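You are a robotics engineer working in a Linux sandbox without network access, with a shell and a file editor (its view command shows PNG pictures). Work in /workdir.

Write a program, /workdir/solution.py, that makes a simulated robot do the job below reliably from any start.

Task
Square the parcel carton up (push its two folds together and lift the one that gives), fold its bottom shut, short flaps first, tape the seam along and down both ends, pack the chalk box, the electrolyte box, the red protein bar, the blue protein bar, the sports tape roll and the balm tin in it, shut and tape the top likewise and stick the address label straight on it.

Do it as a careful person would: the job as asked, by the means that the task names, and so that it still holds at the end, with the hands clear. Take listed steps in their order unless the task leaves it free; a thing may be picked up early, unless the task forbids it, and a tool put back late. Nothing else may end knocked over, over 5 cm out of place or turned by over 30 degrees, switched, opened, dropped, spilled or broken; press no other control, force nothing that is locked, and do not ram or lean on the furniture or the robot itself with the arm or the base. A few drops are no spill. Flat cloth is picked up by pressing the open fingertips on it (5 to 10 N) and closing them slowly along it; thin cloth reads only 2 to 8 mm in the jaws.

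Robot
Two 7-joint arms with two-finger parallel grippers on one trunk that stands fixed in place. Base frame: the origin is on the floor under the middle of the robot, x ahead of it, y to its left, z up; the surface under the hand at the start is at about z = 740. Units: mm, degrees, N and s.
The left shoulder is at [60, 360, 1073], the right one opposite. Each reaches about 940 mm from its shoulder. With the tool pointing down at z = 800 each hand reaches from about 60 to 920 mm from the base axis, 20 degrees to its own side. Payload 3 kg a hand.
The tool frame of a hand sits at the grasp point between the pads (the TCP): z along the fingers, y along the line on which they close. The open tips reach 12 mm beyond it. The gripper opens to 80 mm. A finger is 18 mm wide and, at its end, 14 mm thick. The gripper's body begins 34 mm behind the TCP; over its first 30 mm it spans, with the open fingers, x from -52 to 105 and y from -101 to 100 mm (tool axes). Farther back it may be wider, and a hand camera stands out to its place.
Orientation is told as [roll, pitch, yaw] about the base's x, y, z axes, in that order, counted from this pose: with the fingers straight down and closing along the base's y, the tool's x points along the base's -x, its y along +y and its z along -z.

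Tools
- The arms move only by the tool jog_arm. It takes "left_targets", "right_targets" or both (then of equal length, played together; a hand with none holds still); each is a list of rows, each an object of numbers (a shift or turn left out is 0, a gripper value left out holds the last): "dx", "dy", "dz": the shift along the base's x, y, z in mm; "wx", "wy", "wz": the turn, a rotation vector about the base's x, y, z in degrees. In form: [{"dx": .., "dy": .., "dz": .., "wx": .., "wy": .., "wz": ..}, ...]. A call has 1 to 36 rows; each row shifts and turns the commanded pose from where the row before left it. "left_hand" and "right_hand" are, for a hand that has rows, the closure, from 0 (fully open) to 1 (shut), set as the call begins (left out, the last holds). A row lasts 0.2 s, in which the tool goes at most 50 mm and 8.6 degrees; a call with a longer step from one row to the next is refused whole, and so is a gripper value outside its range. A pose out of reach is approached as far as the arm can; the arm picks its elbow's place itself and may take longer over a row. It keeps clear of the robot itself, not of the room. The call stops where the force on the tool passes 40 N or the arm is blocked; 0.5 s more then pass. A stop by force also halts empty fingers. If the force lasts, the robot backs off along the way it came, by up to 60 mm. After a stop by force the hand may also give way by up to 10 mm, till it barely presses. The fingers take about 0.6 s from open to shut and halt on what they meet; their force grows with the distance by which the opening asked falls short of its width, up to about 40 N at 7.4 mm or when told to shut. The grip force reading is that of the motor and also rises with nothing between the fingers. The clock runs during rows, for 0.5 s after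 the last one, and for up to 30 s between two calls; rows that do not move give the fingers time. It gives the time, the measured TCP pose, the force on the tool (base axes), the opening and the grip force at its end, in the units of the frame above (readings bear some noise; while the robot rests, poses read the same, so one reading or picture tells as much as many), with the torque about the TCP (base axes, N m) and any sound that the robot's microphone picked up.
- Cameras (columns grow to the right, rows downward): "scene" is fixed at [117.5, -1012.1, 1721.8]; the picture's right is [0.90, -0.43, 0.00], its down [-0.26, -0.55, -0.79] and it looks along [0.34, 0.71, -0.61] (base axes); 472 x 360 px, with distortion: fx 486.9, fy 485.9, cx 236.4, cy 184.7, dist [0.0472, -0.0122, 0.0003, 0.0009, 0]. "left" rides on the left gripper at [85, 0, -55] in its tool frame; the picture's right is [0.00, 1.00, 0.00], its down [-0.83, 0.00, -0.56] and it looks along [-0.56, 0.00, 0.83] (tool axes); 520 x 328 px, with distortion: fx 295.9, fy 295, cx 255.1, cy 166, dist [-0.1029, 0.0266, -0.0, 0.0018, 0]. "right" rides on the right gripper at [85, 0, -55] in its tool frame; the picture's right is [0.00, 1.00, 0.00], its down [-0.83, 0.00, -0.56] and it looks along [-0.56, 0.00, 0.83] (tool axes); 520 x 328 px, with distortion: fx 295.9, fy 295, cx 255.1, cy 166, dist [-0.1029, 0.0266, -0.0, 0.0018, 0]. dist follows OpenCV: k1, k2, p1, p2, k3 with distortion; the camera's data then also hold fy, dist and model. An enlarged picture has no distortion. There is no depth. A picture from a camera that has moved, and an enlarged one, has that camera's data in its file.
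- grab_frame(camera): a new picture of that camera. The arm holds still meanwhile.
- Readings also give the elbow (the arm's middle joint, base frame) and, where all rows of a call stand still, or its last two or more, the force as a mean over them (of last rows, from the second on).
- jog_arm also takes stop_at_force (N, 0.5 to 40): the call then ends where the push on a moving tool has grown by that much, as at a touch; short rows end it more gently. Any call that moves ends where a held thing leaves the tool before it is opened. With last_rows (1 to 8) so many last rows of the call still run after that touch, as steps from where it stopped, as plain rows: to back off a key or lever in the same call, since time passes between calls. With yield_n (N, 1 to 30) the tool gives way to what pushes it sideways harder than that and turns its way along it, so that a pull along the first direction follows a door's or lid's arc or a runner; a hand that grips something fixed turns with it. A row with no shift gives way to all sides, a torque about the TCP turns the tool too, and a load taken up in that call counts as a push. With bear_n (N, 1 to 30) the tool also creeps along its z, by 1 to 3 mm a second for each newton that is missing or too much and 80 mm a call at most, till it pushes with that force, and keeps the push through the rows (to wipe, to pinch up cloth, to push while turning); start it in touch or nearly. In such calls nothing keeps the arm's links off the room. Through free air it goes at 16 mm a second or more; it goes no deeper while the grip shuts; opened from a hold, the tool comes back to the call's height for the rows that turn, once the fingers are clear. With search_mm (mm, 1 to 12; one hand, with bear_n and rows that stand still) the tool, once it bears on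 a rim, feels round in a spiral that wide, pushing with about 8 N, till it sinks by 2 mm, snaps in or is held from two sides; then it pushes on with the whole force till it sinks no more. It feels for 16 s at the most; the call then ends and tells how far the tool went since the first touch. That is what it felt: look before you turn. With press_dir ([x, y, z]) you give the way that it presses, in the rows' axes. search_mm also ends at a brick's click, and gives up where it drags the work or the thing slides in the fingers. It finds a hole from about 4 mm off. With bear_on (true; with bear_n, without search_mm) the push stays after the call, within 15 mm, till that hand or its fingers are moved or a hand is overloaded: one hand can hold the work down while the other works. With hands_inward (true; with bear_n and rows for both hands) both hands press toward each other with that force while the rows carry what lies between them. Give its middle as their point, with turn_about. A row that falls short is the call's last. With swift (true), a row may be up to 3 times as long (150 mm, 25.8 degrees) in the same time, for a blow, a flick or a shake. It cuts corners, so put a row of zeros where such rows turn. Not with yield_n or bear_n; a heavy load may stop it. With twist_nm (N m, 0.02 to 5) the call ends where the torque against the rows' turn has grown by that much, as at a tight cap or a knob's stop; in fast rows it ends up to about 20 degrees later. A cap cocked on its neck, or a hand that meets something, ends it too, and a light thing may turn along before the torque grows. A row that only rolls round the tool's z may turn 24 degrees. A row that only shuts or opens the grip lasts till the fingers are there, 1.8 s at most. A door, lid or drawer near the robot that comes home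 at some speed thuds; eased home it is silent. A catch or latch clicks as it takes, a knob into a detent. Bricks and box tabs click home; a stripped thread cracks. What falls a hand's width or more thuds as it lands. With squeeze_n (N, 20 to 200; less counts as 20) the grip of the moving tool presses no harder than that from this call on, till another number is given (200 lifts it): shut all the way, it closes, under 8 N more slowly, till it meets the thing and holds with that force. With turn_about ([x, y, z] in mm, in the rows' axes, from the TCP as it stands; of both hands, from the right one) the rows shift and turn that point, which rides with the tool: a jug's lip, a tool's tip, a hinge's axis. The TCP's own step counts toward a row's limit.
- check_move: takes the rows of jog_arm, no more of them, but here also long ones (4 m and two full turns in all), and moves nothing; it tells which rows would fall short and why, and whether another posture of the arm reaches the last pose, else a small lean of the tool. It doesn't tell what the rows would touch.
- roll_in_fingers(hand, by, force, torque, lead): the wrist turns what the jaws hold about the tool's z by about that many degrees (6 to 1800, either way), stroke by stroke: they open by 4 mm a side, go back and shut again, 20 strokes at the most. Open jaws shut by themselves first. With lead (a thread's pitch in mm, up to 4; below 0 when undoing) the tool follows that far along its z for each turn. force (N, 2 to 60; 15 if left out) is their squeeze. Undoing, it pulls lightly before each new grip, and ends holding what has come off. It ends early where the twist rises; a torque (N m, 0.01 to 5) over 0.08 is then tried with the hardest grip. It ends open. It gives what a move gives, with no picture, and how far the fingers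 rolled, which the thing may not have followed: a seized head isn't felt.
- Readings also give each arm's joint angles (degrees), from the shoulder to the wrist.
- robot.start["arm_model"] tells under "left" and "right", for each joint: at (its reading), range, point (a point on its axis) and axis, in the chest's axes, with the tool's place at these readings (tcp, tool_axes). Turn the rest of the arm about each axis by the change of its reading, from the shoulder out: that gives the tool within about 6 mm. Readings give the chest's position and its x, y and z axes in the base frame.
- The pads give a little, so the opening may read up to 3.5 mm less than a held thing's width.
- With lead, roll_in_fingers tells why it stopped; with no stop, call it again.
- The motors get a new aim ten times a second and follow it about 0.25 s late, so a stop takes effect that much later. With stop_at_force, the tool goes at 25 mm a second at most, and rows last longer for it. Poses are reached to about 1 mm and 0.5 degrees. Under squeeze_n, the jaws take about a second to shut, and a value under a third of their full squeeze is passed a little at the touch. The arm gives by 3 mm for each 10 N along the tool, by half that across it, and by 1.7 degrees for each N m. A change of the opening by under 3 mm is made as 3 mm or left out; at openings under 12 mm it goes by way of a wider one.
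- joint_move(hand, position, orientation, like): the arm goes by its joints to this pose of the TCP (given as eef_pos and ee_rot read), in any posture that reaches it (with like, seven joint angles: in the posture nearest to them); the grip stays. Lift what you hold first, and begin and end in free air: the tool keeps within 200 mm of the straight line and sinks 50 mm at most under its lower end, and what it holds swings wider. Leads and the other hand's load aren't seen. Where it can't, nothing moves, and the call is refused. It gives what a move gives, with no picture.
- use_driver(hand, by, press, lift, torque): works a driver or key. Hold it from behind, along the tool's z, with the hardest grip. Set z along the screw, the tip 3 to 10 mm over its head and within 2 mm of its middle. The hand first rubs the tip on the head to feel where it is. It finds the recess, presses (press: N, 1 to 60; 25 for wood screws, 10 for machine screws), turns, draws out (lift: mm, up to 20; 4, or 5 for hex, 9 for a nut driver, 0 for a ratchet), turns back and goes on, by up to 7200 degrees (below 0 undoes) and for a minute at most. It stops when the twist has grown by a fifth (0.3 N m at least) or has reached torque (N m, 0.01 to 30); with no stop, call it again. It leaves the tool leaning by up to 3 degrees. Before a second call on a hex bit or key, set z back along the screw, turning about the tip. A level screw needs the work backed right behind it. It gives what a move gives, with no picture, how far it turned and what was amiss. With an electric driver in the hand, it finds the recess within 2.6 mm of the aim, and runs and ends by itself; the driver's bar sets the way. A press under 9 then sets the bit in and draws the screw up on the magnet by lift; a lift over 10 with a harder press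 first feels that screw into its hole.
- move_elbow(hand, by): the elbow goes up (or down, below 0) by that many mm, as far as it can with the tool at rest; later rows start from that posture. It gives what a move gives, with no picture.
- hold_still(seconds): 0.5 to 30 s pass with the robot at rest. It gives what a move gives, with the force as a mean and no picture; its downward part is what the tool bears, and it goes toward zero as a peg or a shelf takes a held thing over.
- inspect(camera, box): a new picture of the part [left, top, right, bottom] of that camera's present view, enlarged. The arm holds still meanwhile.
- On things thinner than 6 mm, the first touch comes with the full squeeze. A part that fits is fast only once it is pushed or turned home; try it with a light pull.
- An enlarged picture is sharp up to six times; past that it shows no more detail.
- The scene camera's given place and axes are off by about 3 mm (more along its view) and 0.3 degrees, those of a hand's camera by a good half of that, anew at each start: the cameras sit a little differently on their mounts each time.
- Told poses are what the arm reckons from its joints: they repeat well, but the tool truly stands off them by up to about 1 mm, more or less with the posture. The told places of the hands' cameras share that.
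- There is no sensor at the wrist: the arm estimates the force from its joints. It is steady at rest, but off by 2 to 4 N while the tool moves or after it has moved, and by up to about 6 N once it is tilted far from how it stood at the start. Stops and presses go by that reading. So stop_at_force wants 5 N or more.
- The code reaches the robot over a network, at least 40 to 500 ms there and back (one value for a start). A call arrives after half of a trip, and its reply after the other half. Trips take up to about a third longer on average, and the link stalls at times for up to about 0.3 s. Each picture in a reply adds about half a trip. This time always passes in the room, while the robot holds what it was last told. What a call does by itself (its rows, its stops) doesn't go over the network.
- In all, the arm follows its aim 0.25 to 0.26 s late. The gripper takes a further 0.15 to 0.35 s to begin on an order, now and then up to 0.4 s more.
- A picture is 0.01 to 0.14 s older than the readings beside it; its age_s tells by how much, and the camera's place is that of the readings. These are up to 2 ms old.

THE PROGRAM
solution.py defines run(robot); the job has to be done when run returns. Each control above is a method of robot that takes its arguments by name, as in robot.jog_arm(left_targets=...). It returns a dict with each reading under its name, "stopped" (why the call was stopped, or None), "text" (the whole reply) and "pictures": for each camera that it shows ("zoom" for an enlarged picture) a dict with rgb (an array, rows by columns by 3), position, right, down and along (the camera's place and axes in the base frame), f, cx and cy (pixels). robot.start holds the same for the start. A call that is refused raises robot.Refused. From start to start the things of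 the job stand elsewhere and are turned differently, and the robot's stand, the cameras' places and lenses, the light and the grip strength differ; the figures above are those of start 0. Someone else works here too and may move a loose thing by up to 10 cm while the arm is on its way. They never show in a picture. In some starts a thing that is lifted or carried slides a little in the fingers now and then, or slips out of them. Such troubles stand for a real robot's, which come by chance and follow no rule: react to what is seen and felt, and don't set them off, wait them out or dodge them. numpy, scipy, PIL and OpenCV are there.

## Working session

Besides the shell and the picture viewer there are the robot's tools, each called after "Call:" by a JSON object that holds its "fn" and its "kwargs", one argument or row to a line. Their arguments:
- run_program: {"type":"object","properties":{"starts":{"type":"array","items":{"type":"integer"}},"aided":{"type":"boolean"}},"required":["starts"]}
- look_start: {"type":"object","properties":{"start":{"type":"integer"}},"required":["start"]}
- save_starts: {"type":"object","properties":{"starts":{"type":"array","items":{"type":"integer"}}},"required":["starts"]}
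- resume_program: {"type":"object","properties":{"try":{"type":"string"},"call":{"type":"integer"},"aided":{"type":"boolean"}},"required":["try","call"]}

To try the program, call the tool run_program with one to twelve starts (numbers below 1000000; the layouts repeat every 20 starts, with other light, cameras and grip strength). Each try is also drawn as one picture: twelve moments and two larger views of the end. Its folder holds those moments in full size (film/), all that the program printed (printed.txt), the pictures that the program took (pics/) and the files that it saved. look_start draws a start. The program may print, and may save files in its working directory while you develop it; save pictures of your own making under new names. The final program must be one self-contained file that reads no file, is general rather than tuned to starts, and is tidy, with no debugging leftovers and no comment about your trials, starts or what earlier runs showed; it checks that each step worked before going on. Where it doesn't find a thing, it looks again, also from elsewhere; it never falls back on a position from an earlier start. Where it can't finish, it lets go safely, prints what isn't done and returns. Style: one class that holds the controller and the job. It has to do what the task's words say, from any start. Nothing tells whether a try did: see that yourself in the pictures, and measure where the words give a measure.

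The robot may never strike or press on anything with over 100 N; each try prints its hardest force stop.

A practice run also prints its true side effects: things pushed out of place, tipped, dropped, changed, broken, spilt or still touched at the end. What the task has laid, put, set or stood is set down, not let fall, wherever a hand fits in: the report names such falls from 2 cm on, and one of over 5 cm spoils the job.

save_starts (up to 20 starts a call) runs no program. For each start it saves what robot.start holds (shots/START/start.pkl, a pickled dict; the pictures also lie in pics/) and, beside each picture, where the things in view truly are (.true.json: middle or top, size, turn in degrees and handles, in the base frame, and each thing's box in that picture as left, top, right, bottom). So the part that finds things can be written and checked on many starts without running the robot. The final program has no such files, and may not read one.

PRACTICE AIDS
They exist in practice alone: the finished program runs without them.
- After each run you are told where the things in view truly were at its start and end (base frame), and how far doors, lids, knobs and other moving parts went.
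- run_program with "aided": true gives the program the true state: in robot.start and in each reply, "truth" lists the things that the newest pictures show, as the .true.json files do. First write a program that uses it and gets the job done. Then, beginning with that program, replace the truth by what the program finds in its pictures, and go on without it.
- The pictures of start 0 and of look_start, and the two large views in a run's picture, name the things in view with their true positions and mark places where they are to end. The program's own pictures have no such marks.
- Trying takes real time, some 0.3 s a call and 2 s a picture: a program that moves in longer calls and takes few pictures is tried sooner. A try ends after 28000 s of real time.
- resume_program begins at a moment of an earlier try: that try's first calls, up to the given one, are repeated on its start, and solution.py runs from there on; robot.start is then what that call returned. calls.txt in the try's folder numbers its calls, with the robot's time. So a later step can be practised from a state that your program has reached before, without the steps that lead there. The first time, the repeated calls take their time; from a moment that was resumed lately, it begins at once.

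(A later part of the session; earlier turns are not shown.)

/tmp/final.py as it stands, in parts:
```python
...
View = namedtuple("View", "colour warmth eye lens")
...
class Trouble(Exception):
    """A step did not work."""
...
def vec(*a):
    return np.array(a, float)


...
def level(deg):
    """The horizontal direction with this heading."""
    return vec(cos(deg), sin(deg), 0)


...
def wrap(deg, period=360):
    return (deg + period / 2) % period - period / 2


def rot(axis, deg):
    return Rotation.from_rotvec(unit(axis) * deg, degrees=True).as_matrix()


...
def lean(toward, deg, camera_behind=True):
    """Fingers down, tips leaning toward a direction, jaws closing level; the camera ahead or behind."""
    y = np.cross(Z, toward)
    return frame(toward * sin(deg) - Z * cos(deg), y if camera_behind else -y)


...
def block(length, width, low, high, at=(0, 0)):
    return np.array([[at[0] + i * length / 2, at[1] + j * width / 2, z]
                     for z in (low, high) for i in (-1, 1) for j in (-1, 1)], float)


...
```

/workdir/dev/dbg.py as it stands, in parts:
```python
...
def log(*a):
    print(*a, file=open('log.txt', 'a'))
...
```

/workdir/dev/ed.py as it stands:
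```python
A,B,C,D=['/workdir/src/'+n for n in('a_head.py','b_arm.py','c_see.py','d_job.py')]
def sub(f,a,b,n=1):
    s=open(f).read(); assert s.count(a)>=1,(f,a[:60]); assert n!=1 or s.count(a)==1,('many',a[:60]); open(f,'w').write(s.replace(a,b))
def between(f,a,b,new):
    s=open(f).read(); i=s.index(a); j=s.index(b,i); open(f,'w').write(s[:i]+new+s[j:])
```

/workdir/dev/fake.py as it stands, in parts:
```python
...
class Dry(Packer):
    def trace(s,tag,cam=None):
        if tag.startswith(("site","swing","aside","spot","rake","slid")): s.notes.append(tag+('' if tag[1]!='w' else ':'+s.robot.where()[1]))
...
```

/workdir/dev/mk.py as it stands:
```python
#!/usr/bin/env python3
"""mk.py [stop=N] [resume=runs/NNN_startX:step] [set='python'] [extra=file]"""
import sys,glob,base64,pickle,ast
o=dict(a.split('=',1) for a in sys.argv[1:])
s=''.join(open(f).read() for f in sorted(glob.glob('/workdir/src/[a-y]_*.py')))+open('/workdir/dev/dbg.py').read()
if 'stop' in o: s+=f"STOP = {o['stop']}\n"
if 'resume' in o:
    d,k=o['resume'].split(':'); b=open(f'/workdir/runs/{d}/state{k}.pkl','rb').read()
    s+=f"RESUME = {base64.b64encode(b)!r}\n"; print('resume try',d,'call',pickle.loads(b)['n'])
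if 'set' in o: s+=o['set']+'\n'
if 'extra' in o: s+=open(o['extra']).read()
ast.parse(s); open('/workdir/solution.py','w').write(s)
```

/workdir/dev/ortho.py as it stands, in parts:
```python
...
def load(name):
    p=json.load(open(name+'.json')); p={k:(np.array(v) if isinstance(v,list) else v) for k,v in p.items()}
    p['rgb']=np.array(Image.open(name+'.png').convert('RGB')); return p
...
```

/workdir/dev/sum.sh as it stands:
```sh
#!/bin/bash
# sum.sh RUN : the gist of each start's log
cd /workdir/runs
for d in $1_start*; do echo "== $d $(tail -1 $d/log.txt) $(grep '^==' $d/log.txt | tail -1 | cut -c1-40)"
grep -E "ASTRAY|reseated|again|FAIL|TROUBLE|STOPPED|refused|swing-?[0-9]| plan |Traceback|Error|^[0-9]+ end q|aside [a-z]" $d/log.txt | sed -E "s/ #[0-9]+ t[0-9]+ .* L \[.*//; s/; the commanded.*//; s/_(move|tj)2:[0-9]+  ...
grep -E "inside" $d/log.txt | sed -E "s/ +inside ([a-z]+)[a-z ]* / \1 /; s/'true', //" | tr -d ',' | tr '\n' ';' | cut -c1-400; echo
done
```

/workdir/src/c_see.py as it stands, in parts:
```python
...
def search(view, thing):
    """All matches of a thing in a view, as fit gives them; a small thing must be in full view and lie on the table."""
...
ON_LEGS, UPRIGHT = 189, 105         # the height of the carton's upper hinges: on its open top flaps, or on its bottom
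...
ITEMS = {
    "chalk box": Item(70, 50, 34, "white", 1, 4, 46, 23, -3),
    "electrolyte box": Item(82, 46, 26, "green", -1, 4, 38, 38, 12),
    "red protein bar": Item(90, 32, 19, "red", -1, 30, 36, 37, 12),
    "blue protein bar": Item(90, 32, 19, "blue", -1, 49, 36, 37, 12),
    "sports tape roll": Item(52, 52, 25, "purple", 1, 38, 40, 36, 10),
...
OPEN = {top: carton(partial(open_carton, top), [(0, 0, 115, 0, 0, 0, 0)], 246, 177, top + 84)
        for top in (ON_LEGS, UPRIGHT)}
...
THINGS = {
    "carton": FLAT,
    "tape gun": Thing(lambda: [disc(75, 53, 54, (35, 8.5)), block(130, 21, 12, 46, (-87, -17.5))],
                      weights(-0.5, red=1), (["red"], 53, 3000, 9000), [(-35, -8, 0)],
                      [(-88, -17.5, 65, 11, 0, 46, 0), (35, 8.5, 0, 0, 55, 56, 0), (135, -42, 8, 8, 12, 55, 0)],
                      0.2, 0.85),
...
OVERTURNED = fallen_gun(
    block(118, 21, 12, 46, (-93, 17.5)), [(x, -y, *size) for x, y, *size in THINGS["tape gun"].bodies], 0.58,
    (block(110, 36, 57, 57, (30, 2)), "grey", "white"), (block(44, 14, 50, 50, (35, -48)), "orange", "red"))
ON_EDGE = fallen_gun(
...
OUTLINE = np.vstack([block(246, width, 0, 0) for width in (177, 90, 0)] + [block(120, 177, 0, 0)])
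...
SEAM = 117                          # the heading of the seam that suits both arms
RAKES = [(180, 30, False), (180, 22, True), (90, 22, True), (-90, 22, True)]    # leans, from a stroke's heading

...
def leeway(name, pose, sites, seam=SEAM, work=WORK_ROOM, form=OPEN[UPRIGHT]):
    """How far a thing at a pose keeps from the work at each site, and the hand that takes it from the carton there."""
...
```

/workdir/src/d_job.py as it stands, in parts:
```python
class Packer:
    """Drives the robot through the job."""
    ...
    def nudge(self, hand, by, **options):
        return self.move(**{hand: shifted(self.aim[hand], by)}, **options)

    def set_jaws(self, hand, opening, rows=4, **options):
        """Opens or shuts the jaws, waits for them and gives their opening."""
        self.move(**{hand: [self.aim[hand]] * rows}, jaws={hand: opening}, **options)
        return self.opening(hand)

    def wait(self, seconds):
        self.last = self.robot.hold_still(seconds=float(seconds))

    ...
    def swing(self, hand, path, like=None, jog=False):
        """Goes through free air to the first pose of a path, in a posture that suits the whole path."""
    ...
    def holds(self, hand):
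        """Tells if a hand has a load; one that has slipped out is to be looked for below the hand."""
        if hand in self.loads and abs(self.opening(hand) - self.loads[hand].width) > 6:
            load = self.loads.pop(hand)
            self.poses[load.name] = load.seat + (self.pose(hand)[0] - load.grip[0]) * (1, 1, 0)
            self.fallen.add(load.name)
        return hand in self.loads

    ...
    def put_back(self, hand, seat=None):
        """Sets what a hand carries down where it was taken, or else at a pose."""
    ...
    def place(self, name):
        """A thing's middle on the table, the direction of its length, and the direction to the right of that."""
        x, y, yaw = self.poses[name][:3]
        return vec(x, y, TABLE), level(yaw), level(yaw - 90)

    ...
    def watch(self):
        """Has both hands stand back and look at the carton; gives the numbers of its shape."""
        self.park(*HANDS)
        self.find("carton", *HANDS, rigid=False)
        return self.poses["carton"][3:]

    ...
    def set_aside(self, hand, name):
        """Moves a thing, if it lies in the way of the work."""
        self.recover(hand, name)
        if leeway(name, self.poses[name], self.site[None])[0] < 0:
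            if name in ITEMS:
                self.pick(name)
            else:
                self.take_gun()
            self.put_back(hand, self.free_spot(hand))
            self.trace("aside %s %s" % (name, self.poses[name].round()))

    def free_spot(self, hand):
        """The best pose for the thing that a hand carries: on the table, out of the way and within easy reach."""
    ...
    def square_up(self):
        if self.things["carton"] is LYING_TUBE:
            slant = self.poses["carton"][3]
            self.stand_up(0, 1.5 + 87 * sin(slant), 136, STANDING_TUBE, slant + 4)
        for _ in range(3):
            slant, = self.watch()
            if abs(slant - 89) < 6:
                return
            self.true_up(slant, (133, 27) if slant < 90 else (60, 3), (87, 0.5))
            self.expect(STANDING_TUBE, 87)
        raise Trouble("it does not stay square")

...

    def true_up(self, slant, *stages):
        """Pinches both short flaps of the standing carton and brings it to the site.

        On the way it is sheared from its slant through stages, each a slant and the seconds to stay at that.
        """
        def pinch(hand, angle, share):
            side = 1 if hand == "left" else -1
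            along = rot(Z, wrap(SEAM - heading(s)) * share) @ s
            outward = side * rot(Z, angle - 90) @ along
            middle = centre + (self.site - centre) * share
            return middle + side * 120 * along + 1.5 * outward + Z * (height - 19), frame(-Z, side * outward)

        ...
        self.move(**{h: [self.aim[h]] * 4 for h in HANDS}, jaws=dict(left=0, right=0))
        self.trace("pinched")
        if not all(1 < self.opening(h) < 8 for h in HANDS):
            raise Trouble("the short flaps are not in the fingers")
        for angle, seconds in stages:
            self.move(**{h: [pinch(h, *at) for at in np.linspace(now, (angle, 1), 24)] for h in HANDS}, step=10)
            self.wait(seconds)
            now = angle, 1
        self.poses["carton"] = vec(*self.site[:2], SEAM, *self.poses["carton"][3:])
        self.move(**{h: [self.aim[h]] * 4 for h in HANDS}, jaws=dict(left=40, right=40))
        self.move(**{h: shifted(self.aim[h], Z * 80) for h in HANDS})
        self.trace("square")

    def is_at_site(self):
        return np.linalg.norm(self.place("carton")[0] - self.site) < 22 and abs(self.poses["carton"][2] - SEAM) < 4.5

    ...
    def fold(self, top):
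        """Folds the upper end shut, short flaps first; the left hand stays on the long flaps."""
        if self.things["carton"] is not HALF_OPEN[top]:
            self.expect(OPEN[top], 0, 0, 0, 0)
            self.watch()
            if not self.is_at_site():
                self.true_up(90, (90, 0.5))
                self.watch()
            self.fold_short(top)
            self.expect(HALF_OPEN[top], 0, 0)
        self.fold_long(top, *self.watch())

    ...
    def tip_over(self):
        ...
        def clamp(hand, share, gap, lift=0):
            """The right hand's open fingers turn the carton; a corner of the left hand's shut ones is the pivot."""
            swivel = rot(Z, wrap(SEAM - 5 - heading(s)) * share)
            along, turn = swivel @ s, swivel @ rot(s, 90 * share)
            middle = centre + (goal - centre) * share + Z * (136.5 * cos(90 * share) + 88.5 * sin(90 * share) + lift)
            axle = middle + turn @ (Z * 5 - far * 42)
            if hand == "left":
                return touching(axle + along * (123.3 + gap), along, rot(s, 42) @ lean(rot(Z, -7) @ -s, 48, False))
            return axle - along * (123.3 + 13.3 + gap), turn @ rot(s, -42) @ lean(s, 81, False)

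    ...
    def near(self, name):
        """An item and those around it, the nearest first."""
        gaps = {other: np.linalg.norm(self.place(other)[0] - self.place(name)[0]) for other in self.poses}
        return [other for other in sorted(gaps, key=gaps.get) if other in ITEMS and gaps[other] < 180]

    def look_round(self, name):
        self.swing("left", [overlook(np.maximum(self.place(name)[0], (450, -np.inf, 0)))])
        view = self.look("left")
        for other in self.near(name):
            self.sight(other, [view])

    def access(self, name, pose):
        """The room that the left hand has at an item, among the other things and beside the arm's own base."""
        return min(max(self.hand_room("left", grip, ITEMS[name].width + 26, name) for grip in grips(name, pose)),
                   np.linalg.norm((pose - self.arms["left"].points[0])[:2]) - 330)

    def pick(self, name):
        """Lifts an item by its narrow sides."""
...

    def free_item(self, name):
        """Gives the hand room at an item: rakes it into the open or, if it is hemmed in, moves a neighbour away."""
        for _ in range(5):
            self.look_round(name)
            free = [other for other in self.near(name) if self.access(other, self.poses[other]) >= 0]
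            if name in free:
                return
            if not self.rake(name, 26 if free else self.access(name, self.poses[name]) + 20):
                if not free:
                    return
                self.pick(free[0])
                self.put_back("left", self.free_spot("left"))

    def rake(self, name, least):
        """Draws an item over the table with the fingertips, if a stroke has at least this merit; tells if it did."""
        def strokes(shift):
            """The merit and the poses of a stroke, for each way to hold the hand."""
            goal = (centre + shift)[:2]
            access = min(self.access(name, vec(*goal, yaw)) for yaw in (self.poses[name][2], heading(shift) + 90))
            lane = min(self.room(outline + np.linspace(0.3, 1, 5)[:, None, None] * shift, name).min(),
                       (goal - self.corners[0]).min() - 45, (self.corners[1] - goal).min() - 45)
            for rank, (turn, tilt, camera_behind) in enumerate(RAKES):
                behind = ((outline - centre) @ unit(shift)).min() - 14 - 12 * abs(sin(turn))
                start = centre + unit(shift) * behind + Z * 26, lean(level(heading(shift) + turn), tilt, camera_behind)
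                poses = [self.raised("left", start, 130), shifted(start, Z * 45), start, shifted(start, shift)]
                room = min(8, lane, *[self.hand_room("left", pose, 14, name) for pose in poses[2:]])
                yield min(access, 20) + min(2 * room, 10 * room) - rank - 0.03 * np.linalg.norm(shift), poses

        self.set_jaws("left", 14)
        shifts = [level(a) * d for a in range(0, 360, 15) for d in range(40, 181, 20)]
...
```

View /tmp/m.png

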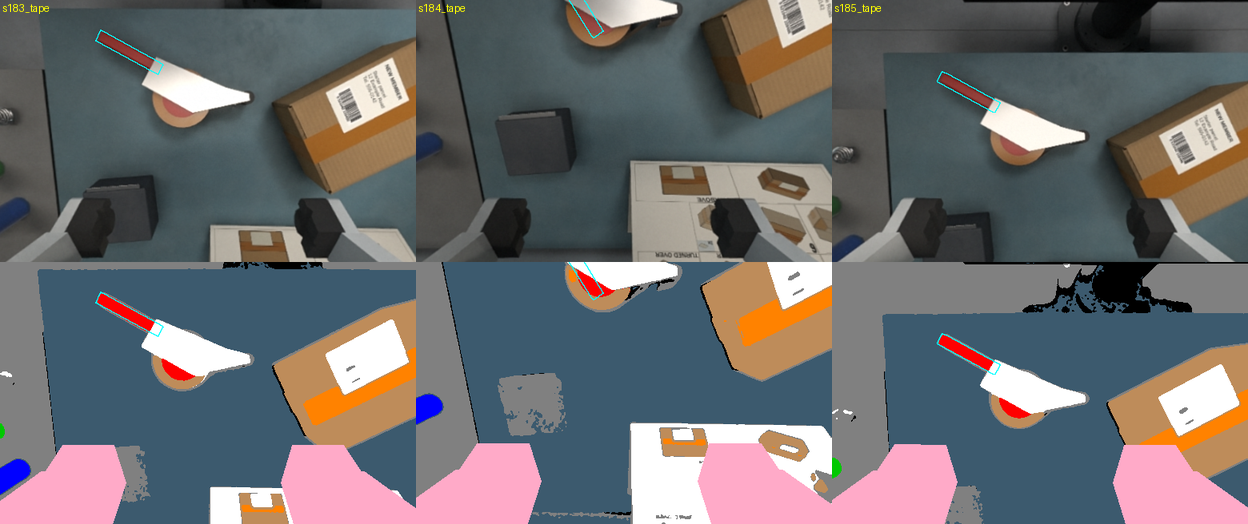

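```bash
cd /workdir && cat > /tmp/e1.py <<'EOF'
exec(open('/workdir/dev/ed.py').read())
sub(C,'''    block(118, 21, 12, 46, (-93, 17.5)), [(x, -y, *size) for x, y, *size in THINGS["tape gun"].bodies], 0.58,
    (block(110, 36, 57, 57, (30, 2)), "grey", "white"), (block(44, 14, 50, 50, (35, -48)), "orange", "red"))''',
'''    block(110, 21, 12, 46, (-98, 17.5)), [(x, -y, *size) for x, y, *size in THINGS["tape gun"].bodies], 0.45,
    (block(110, 36, 57, 57, (30, 2)), "grey", "white"), (block(44, 14, 50, 50, (35, -48)), "orange", "red", "card"))''')
EOF
python3 /tmp/e1.py; cat > dev/t_over.py <<'EOF'
import glob,pickle,sys
from multiprocessing import Pool
exec(''.join(open(f).read() for f in sorted(glob.glob('/workdir/src/[a-y]_*.py'))))
def one(f):
    d=pickle.load(open(f,'rb')); t=d['truth'].get('red tape gun')
    views=[View(*v) for v in d['views']]
    ms=[m for v in views for m in search(v,OVERTURNED)]
    if not ms: return None
    q,p=max(ms,key=lambda m:m[0])
    if not t: return (-1,f[14:],round(q,2))
    return (t['tilt'],f[14:],round(q,2),*np.round(p[:2]-t['centre'][:2]).astype(int).tolist(),int(wrap(p[2]-t['yaw'])))
fs=[]
for d in sorted(glob.glob('/workdir/runs/0[89]*/')):
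    try: L=open(d+'log.txt').read().split('\n')
    except OSError: continue
    fs+=[f'{d}s{int(b.split()[0]):03d}.pkl' for a,b in zip(L,L[1:]) if 'forms' in a and 'see tape gun' in b][:12]
with Pool(8) as P: R=[r for r in P.map(one,fs) if r]
print('others max',sorted([(r[2],r[0],r[1]) for r in R if r[0]<150])[-6:])
print(*[(r[1][:12],float(r[2]),*r[3:]) for r in R if r[0]>=150 and r[2]>0.2],sep='\n')
EOF
python3 dev/t_over.py
```

```text
others max [(np.float32(0.87), -1, '094_start5/s083.pkl'), (np.float32(0.89), -1, '094_start5/s078.pkl'), (np.float32(0.9), -1, '094_start5/s079.pkl'), (np.float32(0.92), -1, '094_start5/s082.pkl'), (np.float32(0.94), -1, '094_start18/s097.pkl'), (np.float32(0.96), -1, '094_start5/s084.pkl')]
('088_start12/', 0.8100000023841858, 0, 10, -1)
('088_start12/', 0.8199999928474426, 0, 10, 0)
('088_start12/', 0.9599999785423279, 1, -2, 0)
('088_start12/', 0.9300000071525574, 3, -3, 0)
('088_start12/', 0.949999988079071, -1, -9, 0)
('088_start8/s', 0.36000001430511475, -41, -20, -177)
('088_start8/s', 0.66, 0, 4, 1)
('088_start8/s', 0.31, 2, 1, 0)
('090_start135', 0.8100000023841858, 21, -7, -2)
('091_start151', 0.800000011920929, 4, -2, 0)
('091_start151', 0.8600000143051147, 4, -1, 0)
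('094_start2/s', 0.8899999856948853, 2, -2, -1)
('094_start2/s', 0.8899999856948853, 2, -1, 0)
('094_start2/s', 0.3, -33, 25, 176)
('094_start2/s', 0.949999988079071, 4, -4, 0)
('094_start2/s', 0.9100000262260437, 7, -7, 0)
('094_start2/s', 0.36, -25, 11, 169)
('094_start25/', 0.8500000238418579, 2, 1, -1)
('094_start25/', 0.8600000143051147, 1, 2, -1)
('094_start25/', 0.28, -32, 20, 176)
('094_start25/', 0.9399999976158142, 6, -6, 0)
('094_start25/', 0.8799999952316284, 13, -9, 0)
('094_start25/', 0.26, -20, 6, 171)
('094_start30/', 0.9599999785423279, 3, -1, 0)
('094_start30/', 0.949999988079071, 4, -2, 0)
('094_start30/', 0.9599999785423279, 1, -1, 0)
('094_start30/', 0.9599999785423279, 1, 0, 0)
('099_start199', 0.8700000047683716, 0, 6, 0)
('099_start199', 0.8799999952316284, 0, 4, 0)
('099_start199', 0.9599999785423279, 1, 4, 0)
```

```bash
cd /workdir && sed -i 's/THINGS\["tape gun"\].bodies\], 0.45,/THINGS["tape gun"].bodies], 0.58,/' src/c_see.py && cat dev/t_near.py && wc -l dev/fake.py && nproc
```

```text
"""t_near.py layout n : items at random poses near the open carton; dry pick"""
import sys; sys.argv,args=sys.argv[:1],sys.argv[1:]
exec(open('/workdir/dev/fake.py').read().split("if __name__")[0])
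import copy
i=int(args[0]); r0,b0=dry(i,steps=8); rng=np.random.default_rng(i)
for k in range(int(args[1])):
    r,b=copy.copy(r0),copy.copy(b0); r.q,r.P,r.o,r.low=dict(r0.q),dict(r0.P),dict(r0.o),{}; r.b=b; b.robot=r; b.notes=[]
    for a in ('poses','things','aim','loads'): setattr(b,a,dict(getattr(b0,a)))
    name=list(ITEMS)[rng.integers(0,6)]
    for n in list(ITEMS)[:list(ITEMS).index(name)]: del b.poses[n]
    while True:
        p=vec(rng.uniform(300,850),rng.uniform(-150,300),rng.uniform(0,180))
        g=distance(placed(THINGS[name].shape()[0],p),b.things['carton'].bodies,b.poses['carton']).min()
        if 3<g<70 and b.room(placed(THINGS[name].shape()[0],p),name).min()>3 and p[0]>b.corners[0,0]+20 and (p-b.site)@level(SEAM)>-40: break
    b.poses[name]=p; c,s,far=b.place('carton'); a0=b.access(name,p); t0=time.time()
    try: b.pick(name); res='ok'
    except Trouble as e: res='TROUBLE '+str(e)
    bad=[f'{w}.{n.split()[0] if "/" not in n else n}={v:.0f}' for (w,h,n),v in r.low.items() if v<(3 if n=='JOINT' else 0) and n!=name]
    print(name.split()[0],'s%d f%d yaw%d gap%d acc%d'%((p-c)@s,(p-c)@far,wrap(p[2]-SEAM,180),g,a0),res,*[n.replace('  0.]',']') for n in b.notes],*bad,'cpu%d'%(time.time()-t0),flush=True)
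90 dev/fake.py
2
```

```bash
cd /workdir && sed -i 's/and (p-b.site)@level(SEAM)>-40: break/and (p-b.site)@level(SEAM)>-90 and ((p-b.site)@level(SEAM-90)>80 or len(args)<3): break/' dev/t_near.py && (for l in 15 9; do python3 dev/t_near.py $l 8 far > /tmp/old$l.txt 2>&1 & done; wait); cat > /tmp/e1.py <<'EOF'
exec(open('/workdir/dev/ed.py').read())
sub(C,'''RAKES = [(180, 30, False), (180, 22, True), (90, 22, True), (-90, 22, True)]    # leans, from a stroke's heading''',
'''RAKES = [   # the ways to lean the hand, from a stroke's heading
    (180, 30, False), (180, 22, True), (90, 22, True), (-90, 22, True), (90, 52, False), (-90, 52, False)]''')
EOF
python3 /tmp/e1.py; (for l in 15 9; do python3 dev/t_near.py $l 8 far > /tmp/new$l.txt 2>&1 & done; wait); for l in 15 9; do paste -d'|' <(cut -d' ' -f7 /tmp/old$l.txt) <(cut -c1-210 /tmp/new$l.txt); done
```

```text
ok|balm s157 f115 yaw-80 gap17 acc9 ok cpu0
TROUBLE|sports s70 f122 yaw-79 gap7 acc-12 ok rake [-50.  87. ] merit 23 plan 13 lean 90 cam 78 cpu21
ok|chalk s-65 f159 yaw-87 gap34 acc-9 ok pick.carton/arm=-18 cpu6
ok|sports s49 f126 yaw13 gap11 acc-7 ok pick.carton/arm=-10 cpu10
ok|sports s103 f177 yaw48 gap63 acc-3 ok rake [-42.  42. ] merit 32 plan 18 lean 90 cam -37 cpu20
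ok|sports s81 f169 yaw66 gap55 acc-5 ok rake [-71.  71. ] merit 30 plan 10 lean 90 cam -37 cpu20
ok|electrolyte s183 f108 yaw-87 gap36 acc5 ok cpu0
ok|blue s66 f166 yaw36 gap37 acc-14 ok rake [-113.  113.  ] merit 29 plan 9 lean 90 cam -37 rake.carton/arm=-1 cpu10
ok|red s183 f86 yaw-63 gap25 acc13 ok cpu0
ok|balm s19 f181 yaw25 gap67 acc-5 ok pick.leaflet=-4 pick.carton/arm=-11 cpu9
ok|balm s187 f92 yaw65 gap39 acc26 ok cpu1
TROUBLE|electrolyte s-25 f136 yaw3 gap22 acc-55 TROUBLE the hand has no room at the electrolyte box cpu5
TROUBLE|electrolyte s58 f186 yaw-23 gap60 acc-13 TROUBLE the hand has no room at the electrolyte box cpu5
ok|red s63 f181 yaw11 gap68 acc-10 ok pick.carton/arm=-16 cpu5
TROUBLE|blue s-88 f153 yaw20 gap34 acc-20 TROUBLE the hand has no room at the blue protein bar cpu4
ok|balm s215 f97 yaw-21 gap67 acc50 ok cpu1
```

```bash
cd /workdir && cat > /tmp/e1.py <<'EOF'
exec(open('/workdir/dev/ed.py').read())
sub(D,'self.true_up(slant, (133, 27)','self.true_up(self.site, slant, (133, 27)')
sub(D,'''    def true_up(self, slant, *stages):
        """Pinches both short flaps of the standing carton and brings it to the site.
''','''    def true_up(self, goal, slant, *stages):
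        """Pinches both short flaps of the standing carton and brings it to a goal.
''')
sub(D,'middle = centre + (self.site - centre) * share\n','middle = centre + (goal - centre) * share\n')
sub(D,'vec(*self.site[:2], SEAM, *self.poses["carton"][3:])','vec(*goal[:2], SEAM, *self.poses["carton"][3:])')
sub(D,'''    def is_at_site(self):
''','''    def slide_carton(self, goal):
        self.true_up(goal, 90, (90, 0.5))
        self.watch()

    def is_at_site(self):
''')
sub(D,'''                self.true_up(90, (90, 0.5))
                self.watch()
''','''                self.slide_carton(self.site)
''')
sub(D,'''            self.pick(name)
        self.dropped.add(name)
''','''            self.pick(name)
        if np.linalg.norm(self.place("carton")[0] - self.site) > 50:
            self.put_back("left", self.free_spot("left"))
            self.slide_carton(self.site)
            self.pick(name)
        self.dropped.add(name)
''')
between(D,'    def free_item(self, name):','    def rake(self, name, least):','''    def free_item(self, name):
        """Gives the hand room at an item: rakes it into the open, or else moves the carton or a neighbour away."""
        for _ in range(5):
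            self.look_round(name)
            free = [other for other in self.near(name) if self.access(other, self.poses[other]) >= 0]
            if name in free:
                return
            if self.rake(name, 26) or self.make_way(name):
                continue
            if free:
                self.pick(free[0])
                self.put_back("left", self.free_spot("left"))
            elif not self.rake(name, self.access(name, self.poses[name]) + 20):
                return

    def make_way(self, name):
        """Slides the open carton away from an item that lies too close to it; tells if it did."""
        sites = self.place("carton")[0] + [level(a) * d for d in (0, 70, 100, 130, 160) for a in range(0, 360, 15)]
        room = np.minimum(self.room(sites[:, None] + OUTLINE @ rot(Z, SEAM).T, "carton").min(1),
                          sites[:, 0] - max(380, self.corners[0, 0] + 60))
        apart = leeway(name, self.poses[name], sites, SEAM, OUTLINE).clip(None, 0)
        best = np.argmax(apart - 1000 * (room < 12))
        helps = self.things["carton"] is OPEN[UPRIGHT] and room[best] >= 12 and apart[best] > apart[0] + 15
        if helps:
            self.trace("way %s %d %d" % ((sites[best] - sites[0]).round(), apart[0], apart[best]), None)
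            self.slide_carton(sites[best])
        return helps

''')
EOF
python3 /tmp/e1.py; grep -n -A3 "return helps" src/d_job.py; cat dev/t_recentre.py | head -12; grep -n "trace\|def set_jaws\|opening" dev/fake.py | cut -c1-220
```

```text
1178:        return helps
1179-
1180-    def rake(self, name, least):
1181-        """Draws an item over the table with the fingertips, if a stroke has at least this merit; tells if it did."""
import sys; sys.argv,args=sys.argv[:1],sys.argv[1:]
exec(open('/workdir/dev/fake.py').read().split("if __name__")[0])
for i in map(int,args):
    r,b=dry(i,steps=14); r.low={}; b.poses['carton'][:3]+=(25,12,4); b.fold(UPRIGHT)
    print(i,b.site,*[f'{w}.{h}.{n}={v:.0f}' for (w,h,n),v in r.low.items() if v<15 and w.startswith('true')],flush=True)
18:            r[h+'_eef_pos']=s.P[h][0]; r[h+'_ee_rot']=Rotation.from_matrix(s.P[h][1]@DOWN).as_euler('xyz',degrees=True); r[h+'_opening']=s.o[h]; r[h+'_joint angles']=np.degrees(s.q[h]); r[h+'_wrist_force']=Z*2.5*s.one
59:    def trace(s,tag,cam=None):
79:Packer.trace=Packer.planned=None
```

```bash
cd /workdir && sed -n 59,61p dev/fake.py | cut -c1-200; sed -i "s/'rake'/'rake','way'/" dev/fake.py; (for l in 15 9; do python3 dev/t_near.py $l 8 far > /tmp/new$l.txt 2>&1 & done; wait; for l in 2 7; do python3 dev/t_near.py $l 8 far > /tmp/new$l.txt 2>&1 & done; wait); cat /tmp/new{15,9,2,7}.txt | grep -E "acc-|Error" | sed -E 's/ (plan|lean|cam) -?[0-9]+//g' | cut -c1-230
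```

```text
    def trace(s,tag,cam=None):
        if tag.startswith(("site","swing","aside","spot","rake","slid")): s.notes.append(tag+('' if tag[1]!='w' else ':'+s.robot.where()[1]))
    def planned(s,h,room,path): pass
sports s70 f122 yaw-79 gap7 acc-12 ok cpu10
chalk s-65 f159 yaw-87 gap34 acc-9 ok cpu6
sports s49 f126 yaw13 gap11 acc-7 ok cpu10
sports s103 f177 yaw48 gap63 acc-3 ok rake [-42.  42. ] merit 32 cpu20
sports s81 f169 yaw66 gap55 acc-5 ok rake [-71.  71. ] merit 30 cpu20
blue s66 f166 yaw36 gap37 acc-14 ok rake [-113.  113.  ] merit 29 rake.carton/arm=-1 cpu11
balm s19 f181 yaw25 gap67 acc-5 ok cpu10
electrolyte s-25 f136 yaw3 gap22 acc-55 ok cpu6
electrolyte s58 f186 yaw-23 gap60 acc-13 ok cpu5
red s63 f181 yaw11 gap68 acc-10 ok cpu6
blue s-88 f153 yaw20 gap34 acc-20 ok pick.leaflet=-7 cpu15
sports s35 f122 yaw47 gap7 acc-8 ok cpu10
electrolyte s-15 f185 yaw-67 gap50 acc-14 ok cpu5
blue s229 f94 yaw21 gap59 acc-3 ok rake [-42.  42. ] merit 34 cpu10
red s-84 f192 yaw79 gap56 acc-11 ok pick.JOINT=2 pick.carton/arm=-7 cpu5
balm s39 f130 yaw48 gap16 acc-10 ok cpu10
blue s202 f94 yaw67 gap62 acc-13 ok rake [16. 58.] merit 33 cpu10
sports s-25 f133 yaw-68 gap18 acc-16 ok cpu10
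red s61 f142 yaw44 gap10 acc-31 ok rake [10. 39.] merit 34 cpu16
sports s7 f154 yaw41 gap40 acc-13 ok cpu10
sports s100 f139 yaw1 gap25 acc-10 ok cpu11
red s185 f140 yaw29 gap62 acc-3 ok rake [-10.  39. ] merit 34 cpu11
electrolyte s172 f112 yaw80 gap33 acc-9 ok rake [69. 40.] merit 30 cpu12
```

```bash
cd /workdir && sed -i 's/"spot","rake","slid"/"spot","rake","way","slid"/' dev/fake.py && sed -i 's/ASTRAY|reseated/ASTRAY| way |reseated/' dev/sum.sh && cat > dev/e_behind.py <<'EOF'

def _rng(self, k): return np.random.default_rng(int(self.robot.start['pictures']['left']['rgb'].astype(np.int64).sum()) + 1000 * int(k))
_pi = Packer.put_in
def _put_in(self, name):
    rng = _rng(self, 7)
    if name == list(ITEMS)[rng.integers(0, 6)] and not getattr(self, 'botched', 0):
        self.botched = 1; c, s, far = self.place('carton'); a, f = rng.uniform(-70, 90), rng.uniform(135, 160)
        self.swing('left', [(c + s * a + far * f + Z * 300, lean(far, 0))]); self.nudge('left', -Z * 130, may_stop=True)
        self.set_jaws('left', 80, squeeze_n=200); self.wait(1); self.holds('left'); log('ASTRAY', name, int(a), int(f))
        raise Trouble('test')
    _pi(self, name)
Packer.put_in = _put_in
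EOF
python3 dev/mk.py set='MAXT=8' extra=dev/e_behind.py
```

```text
(no output)
```

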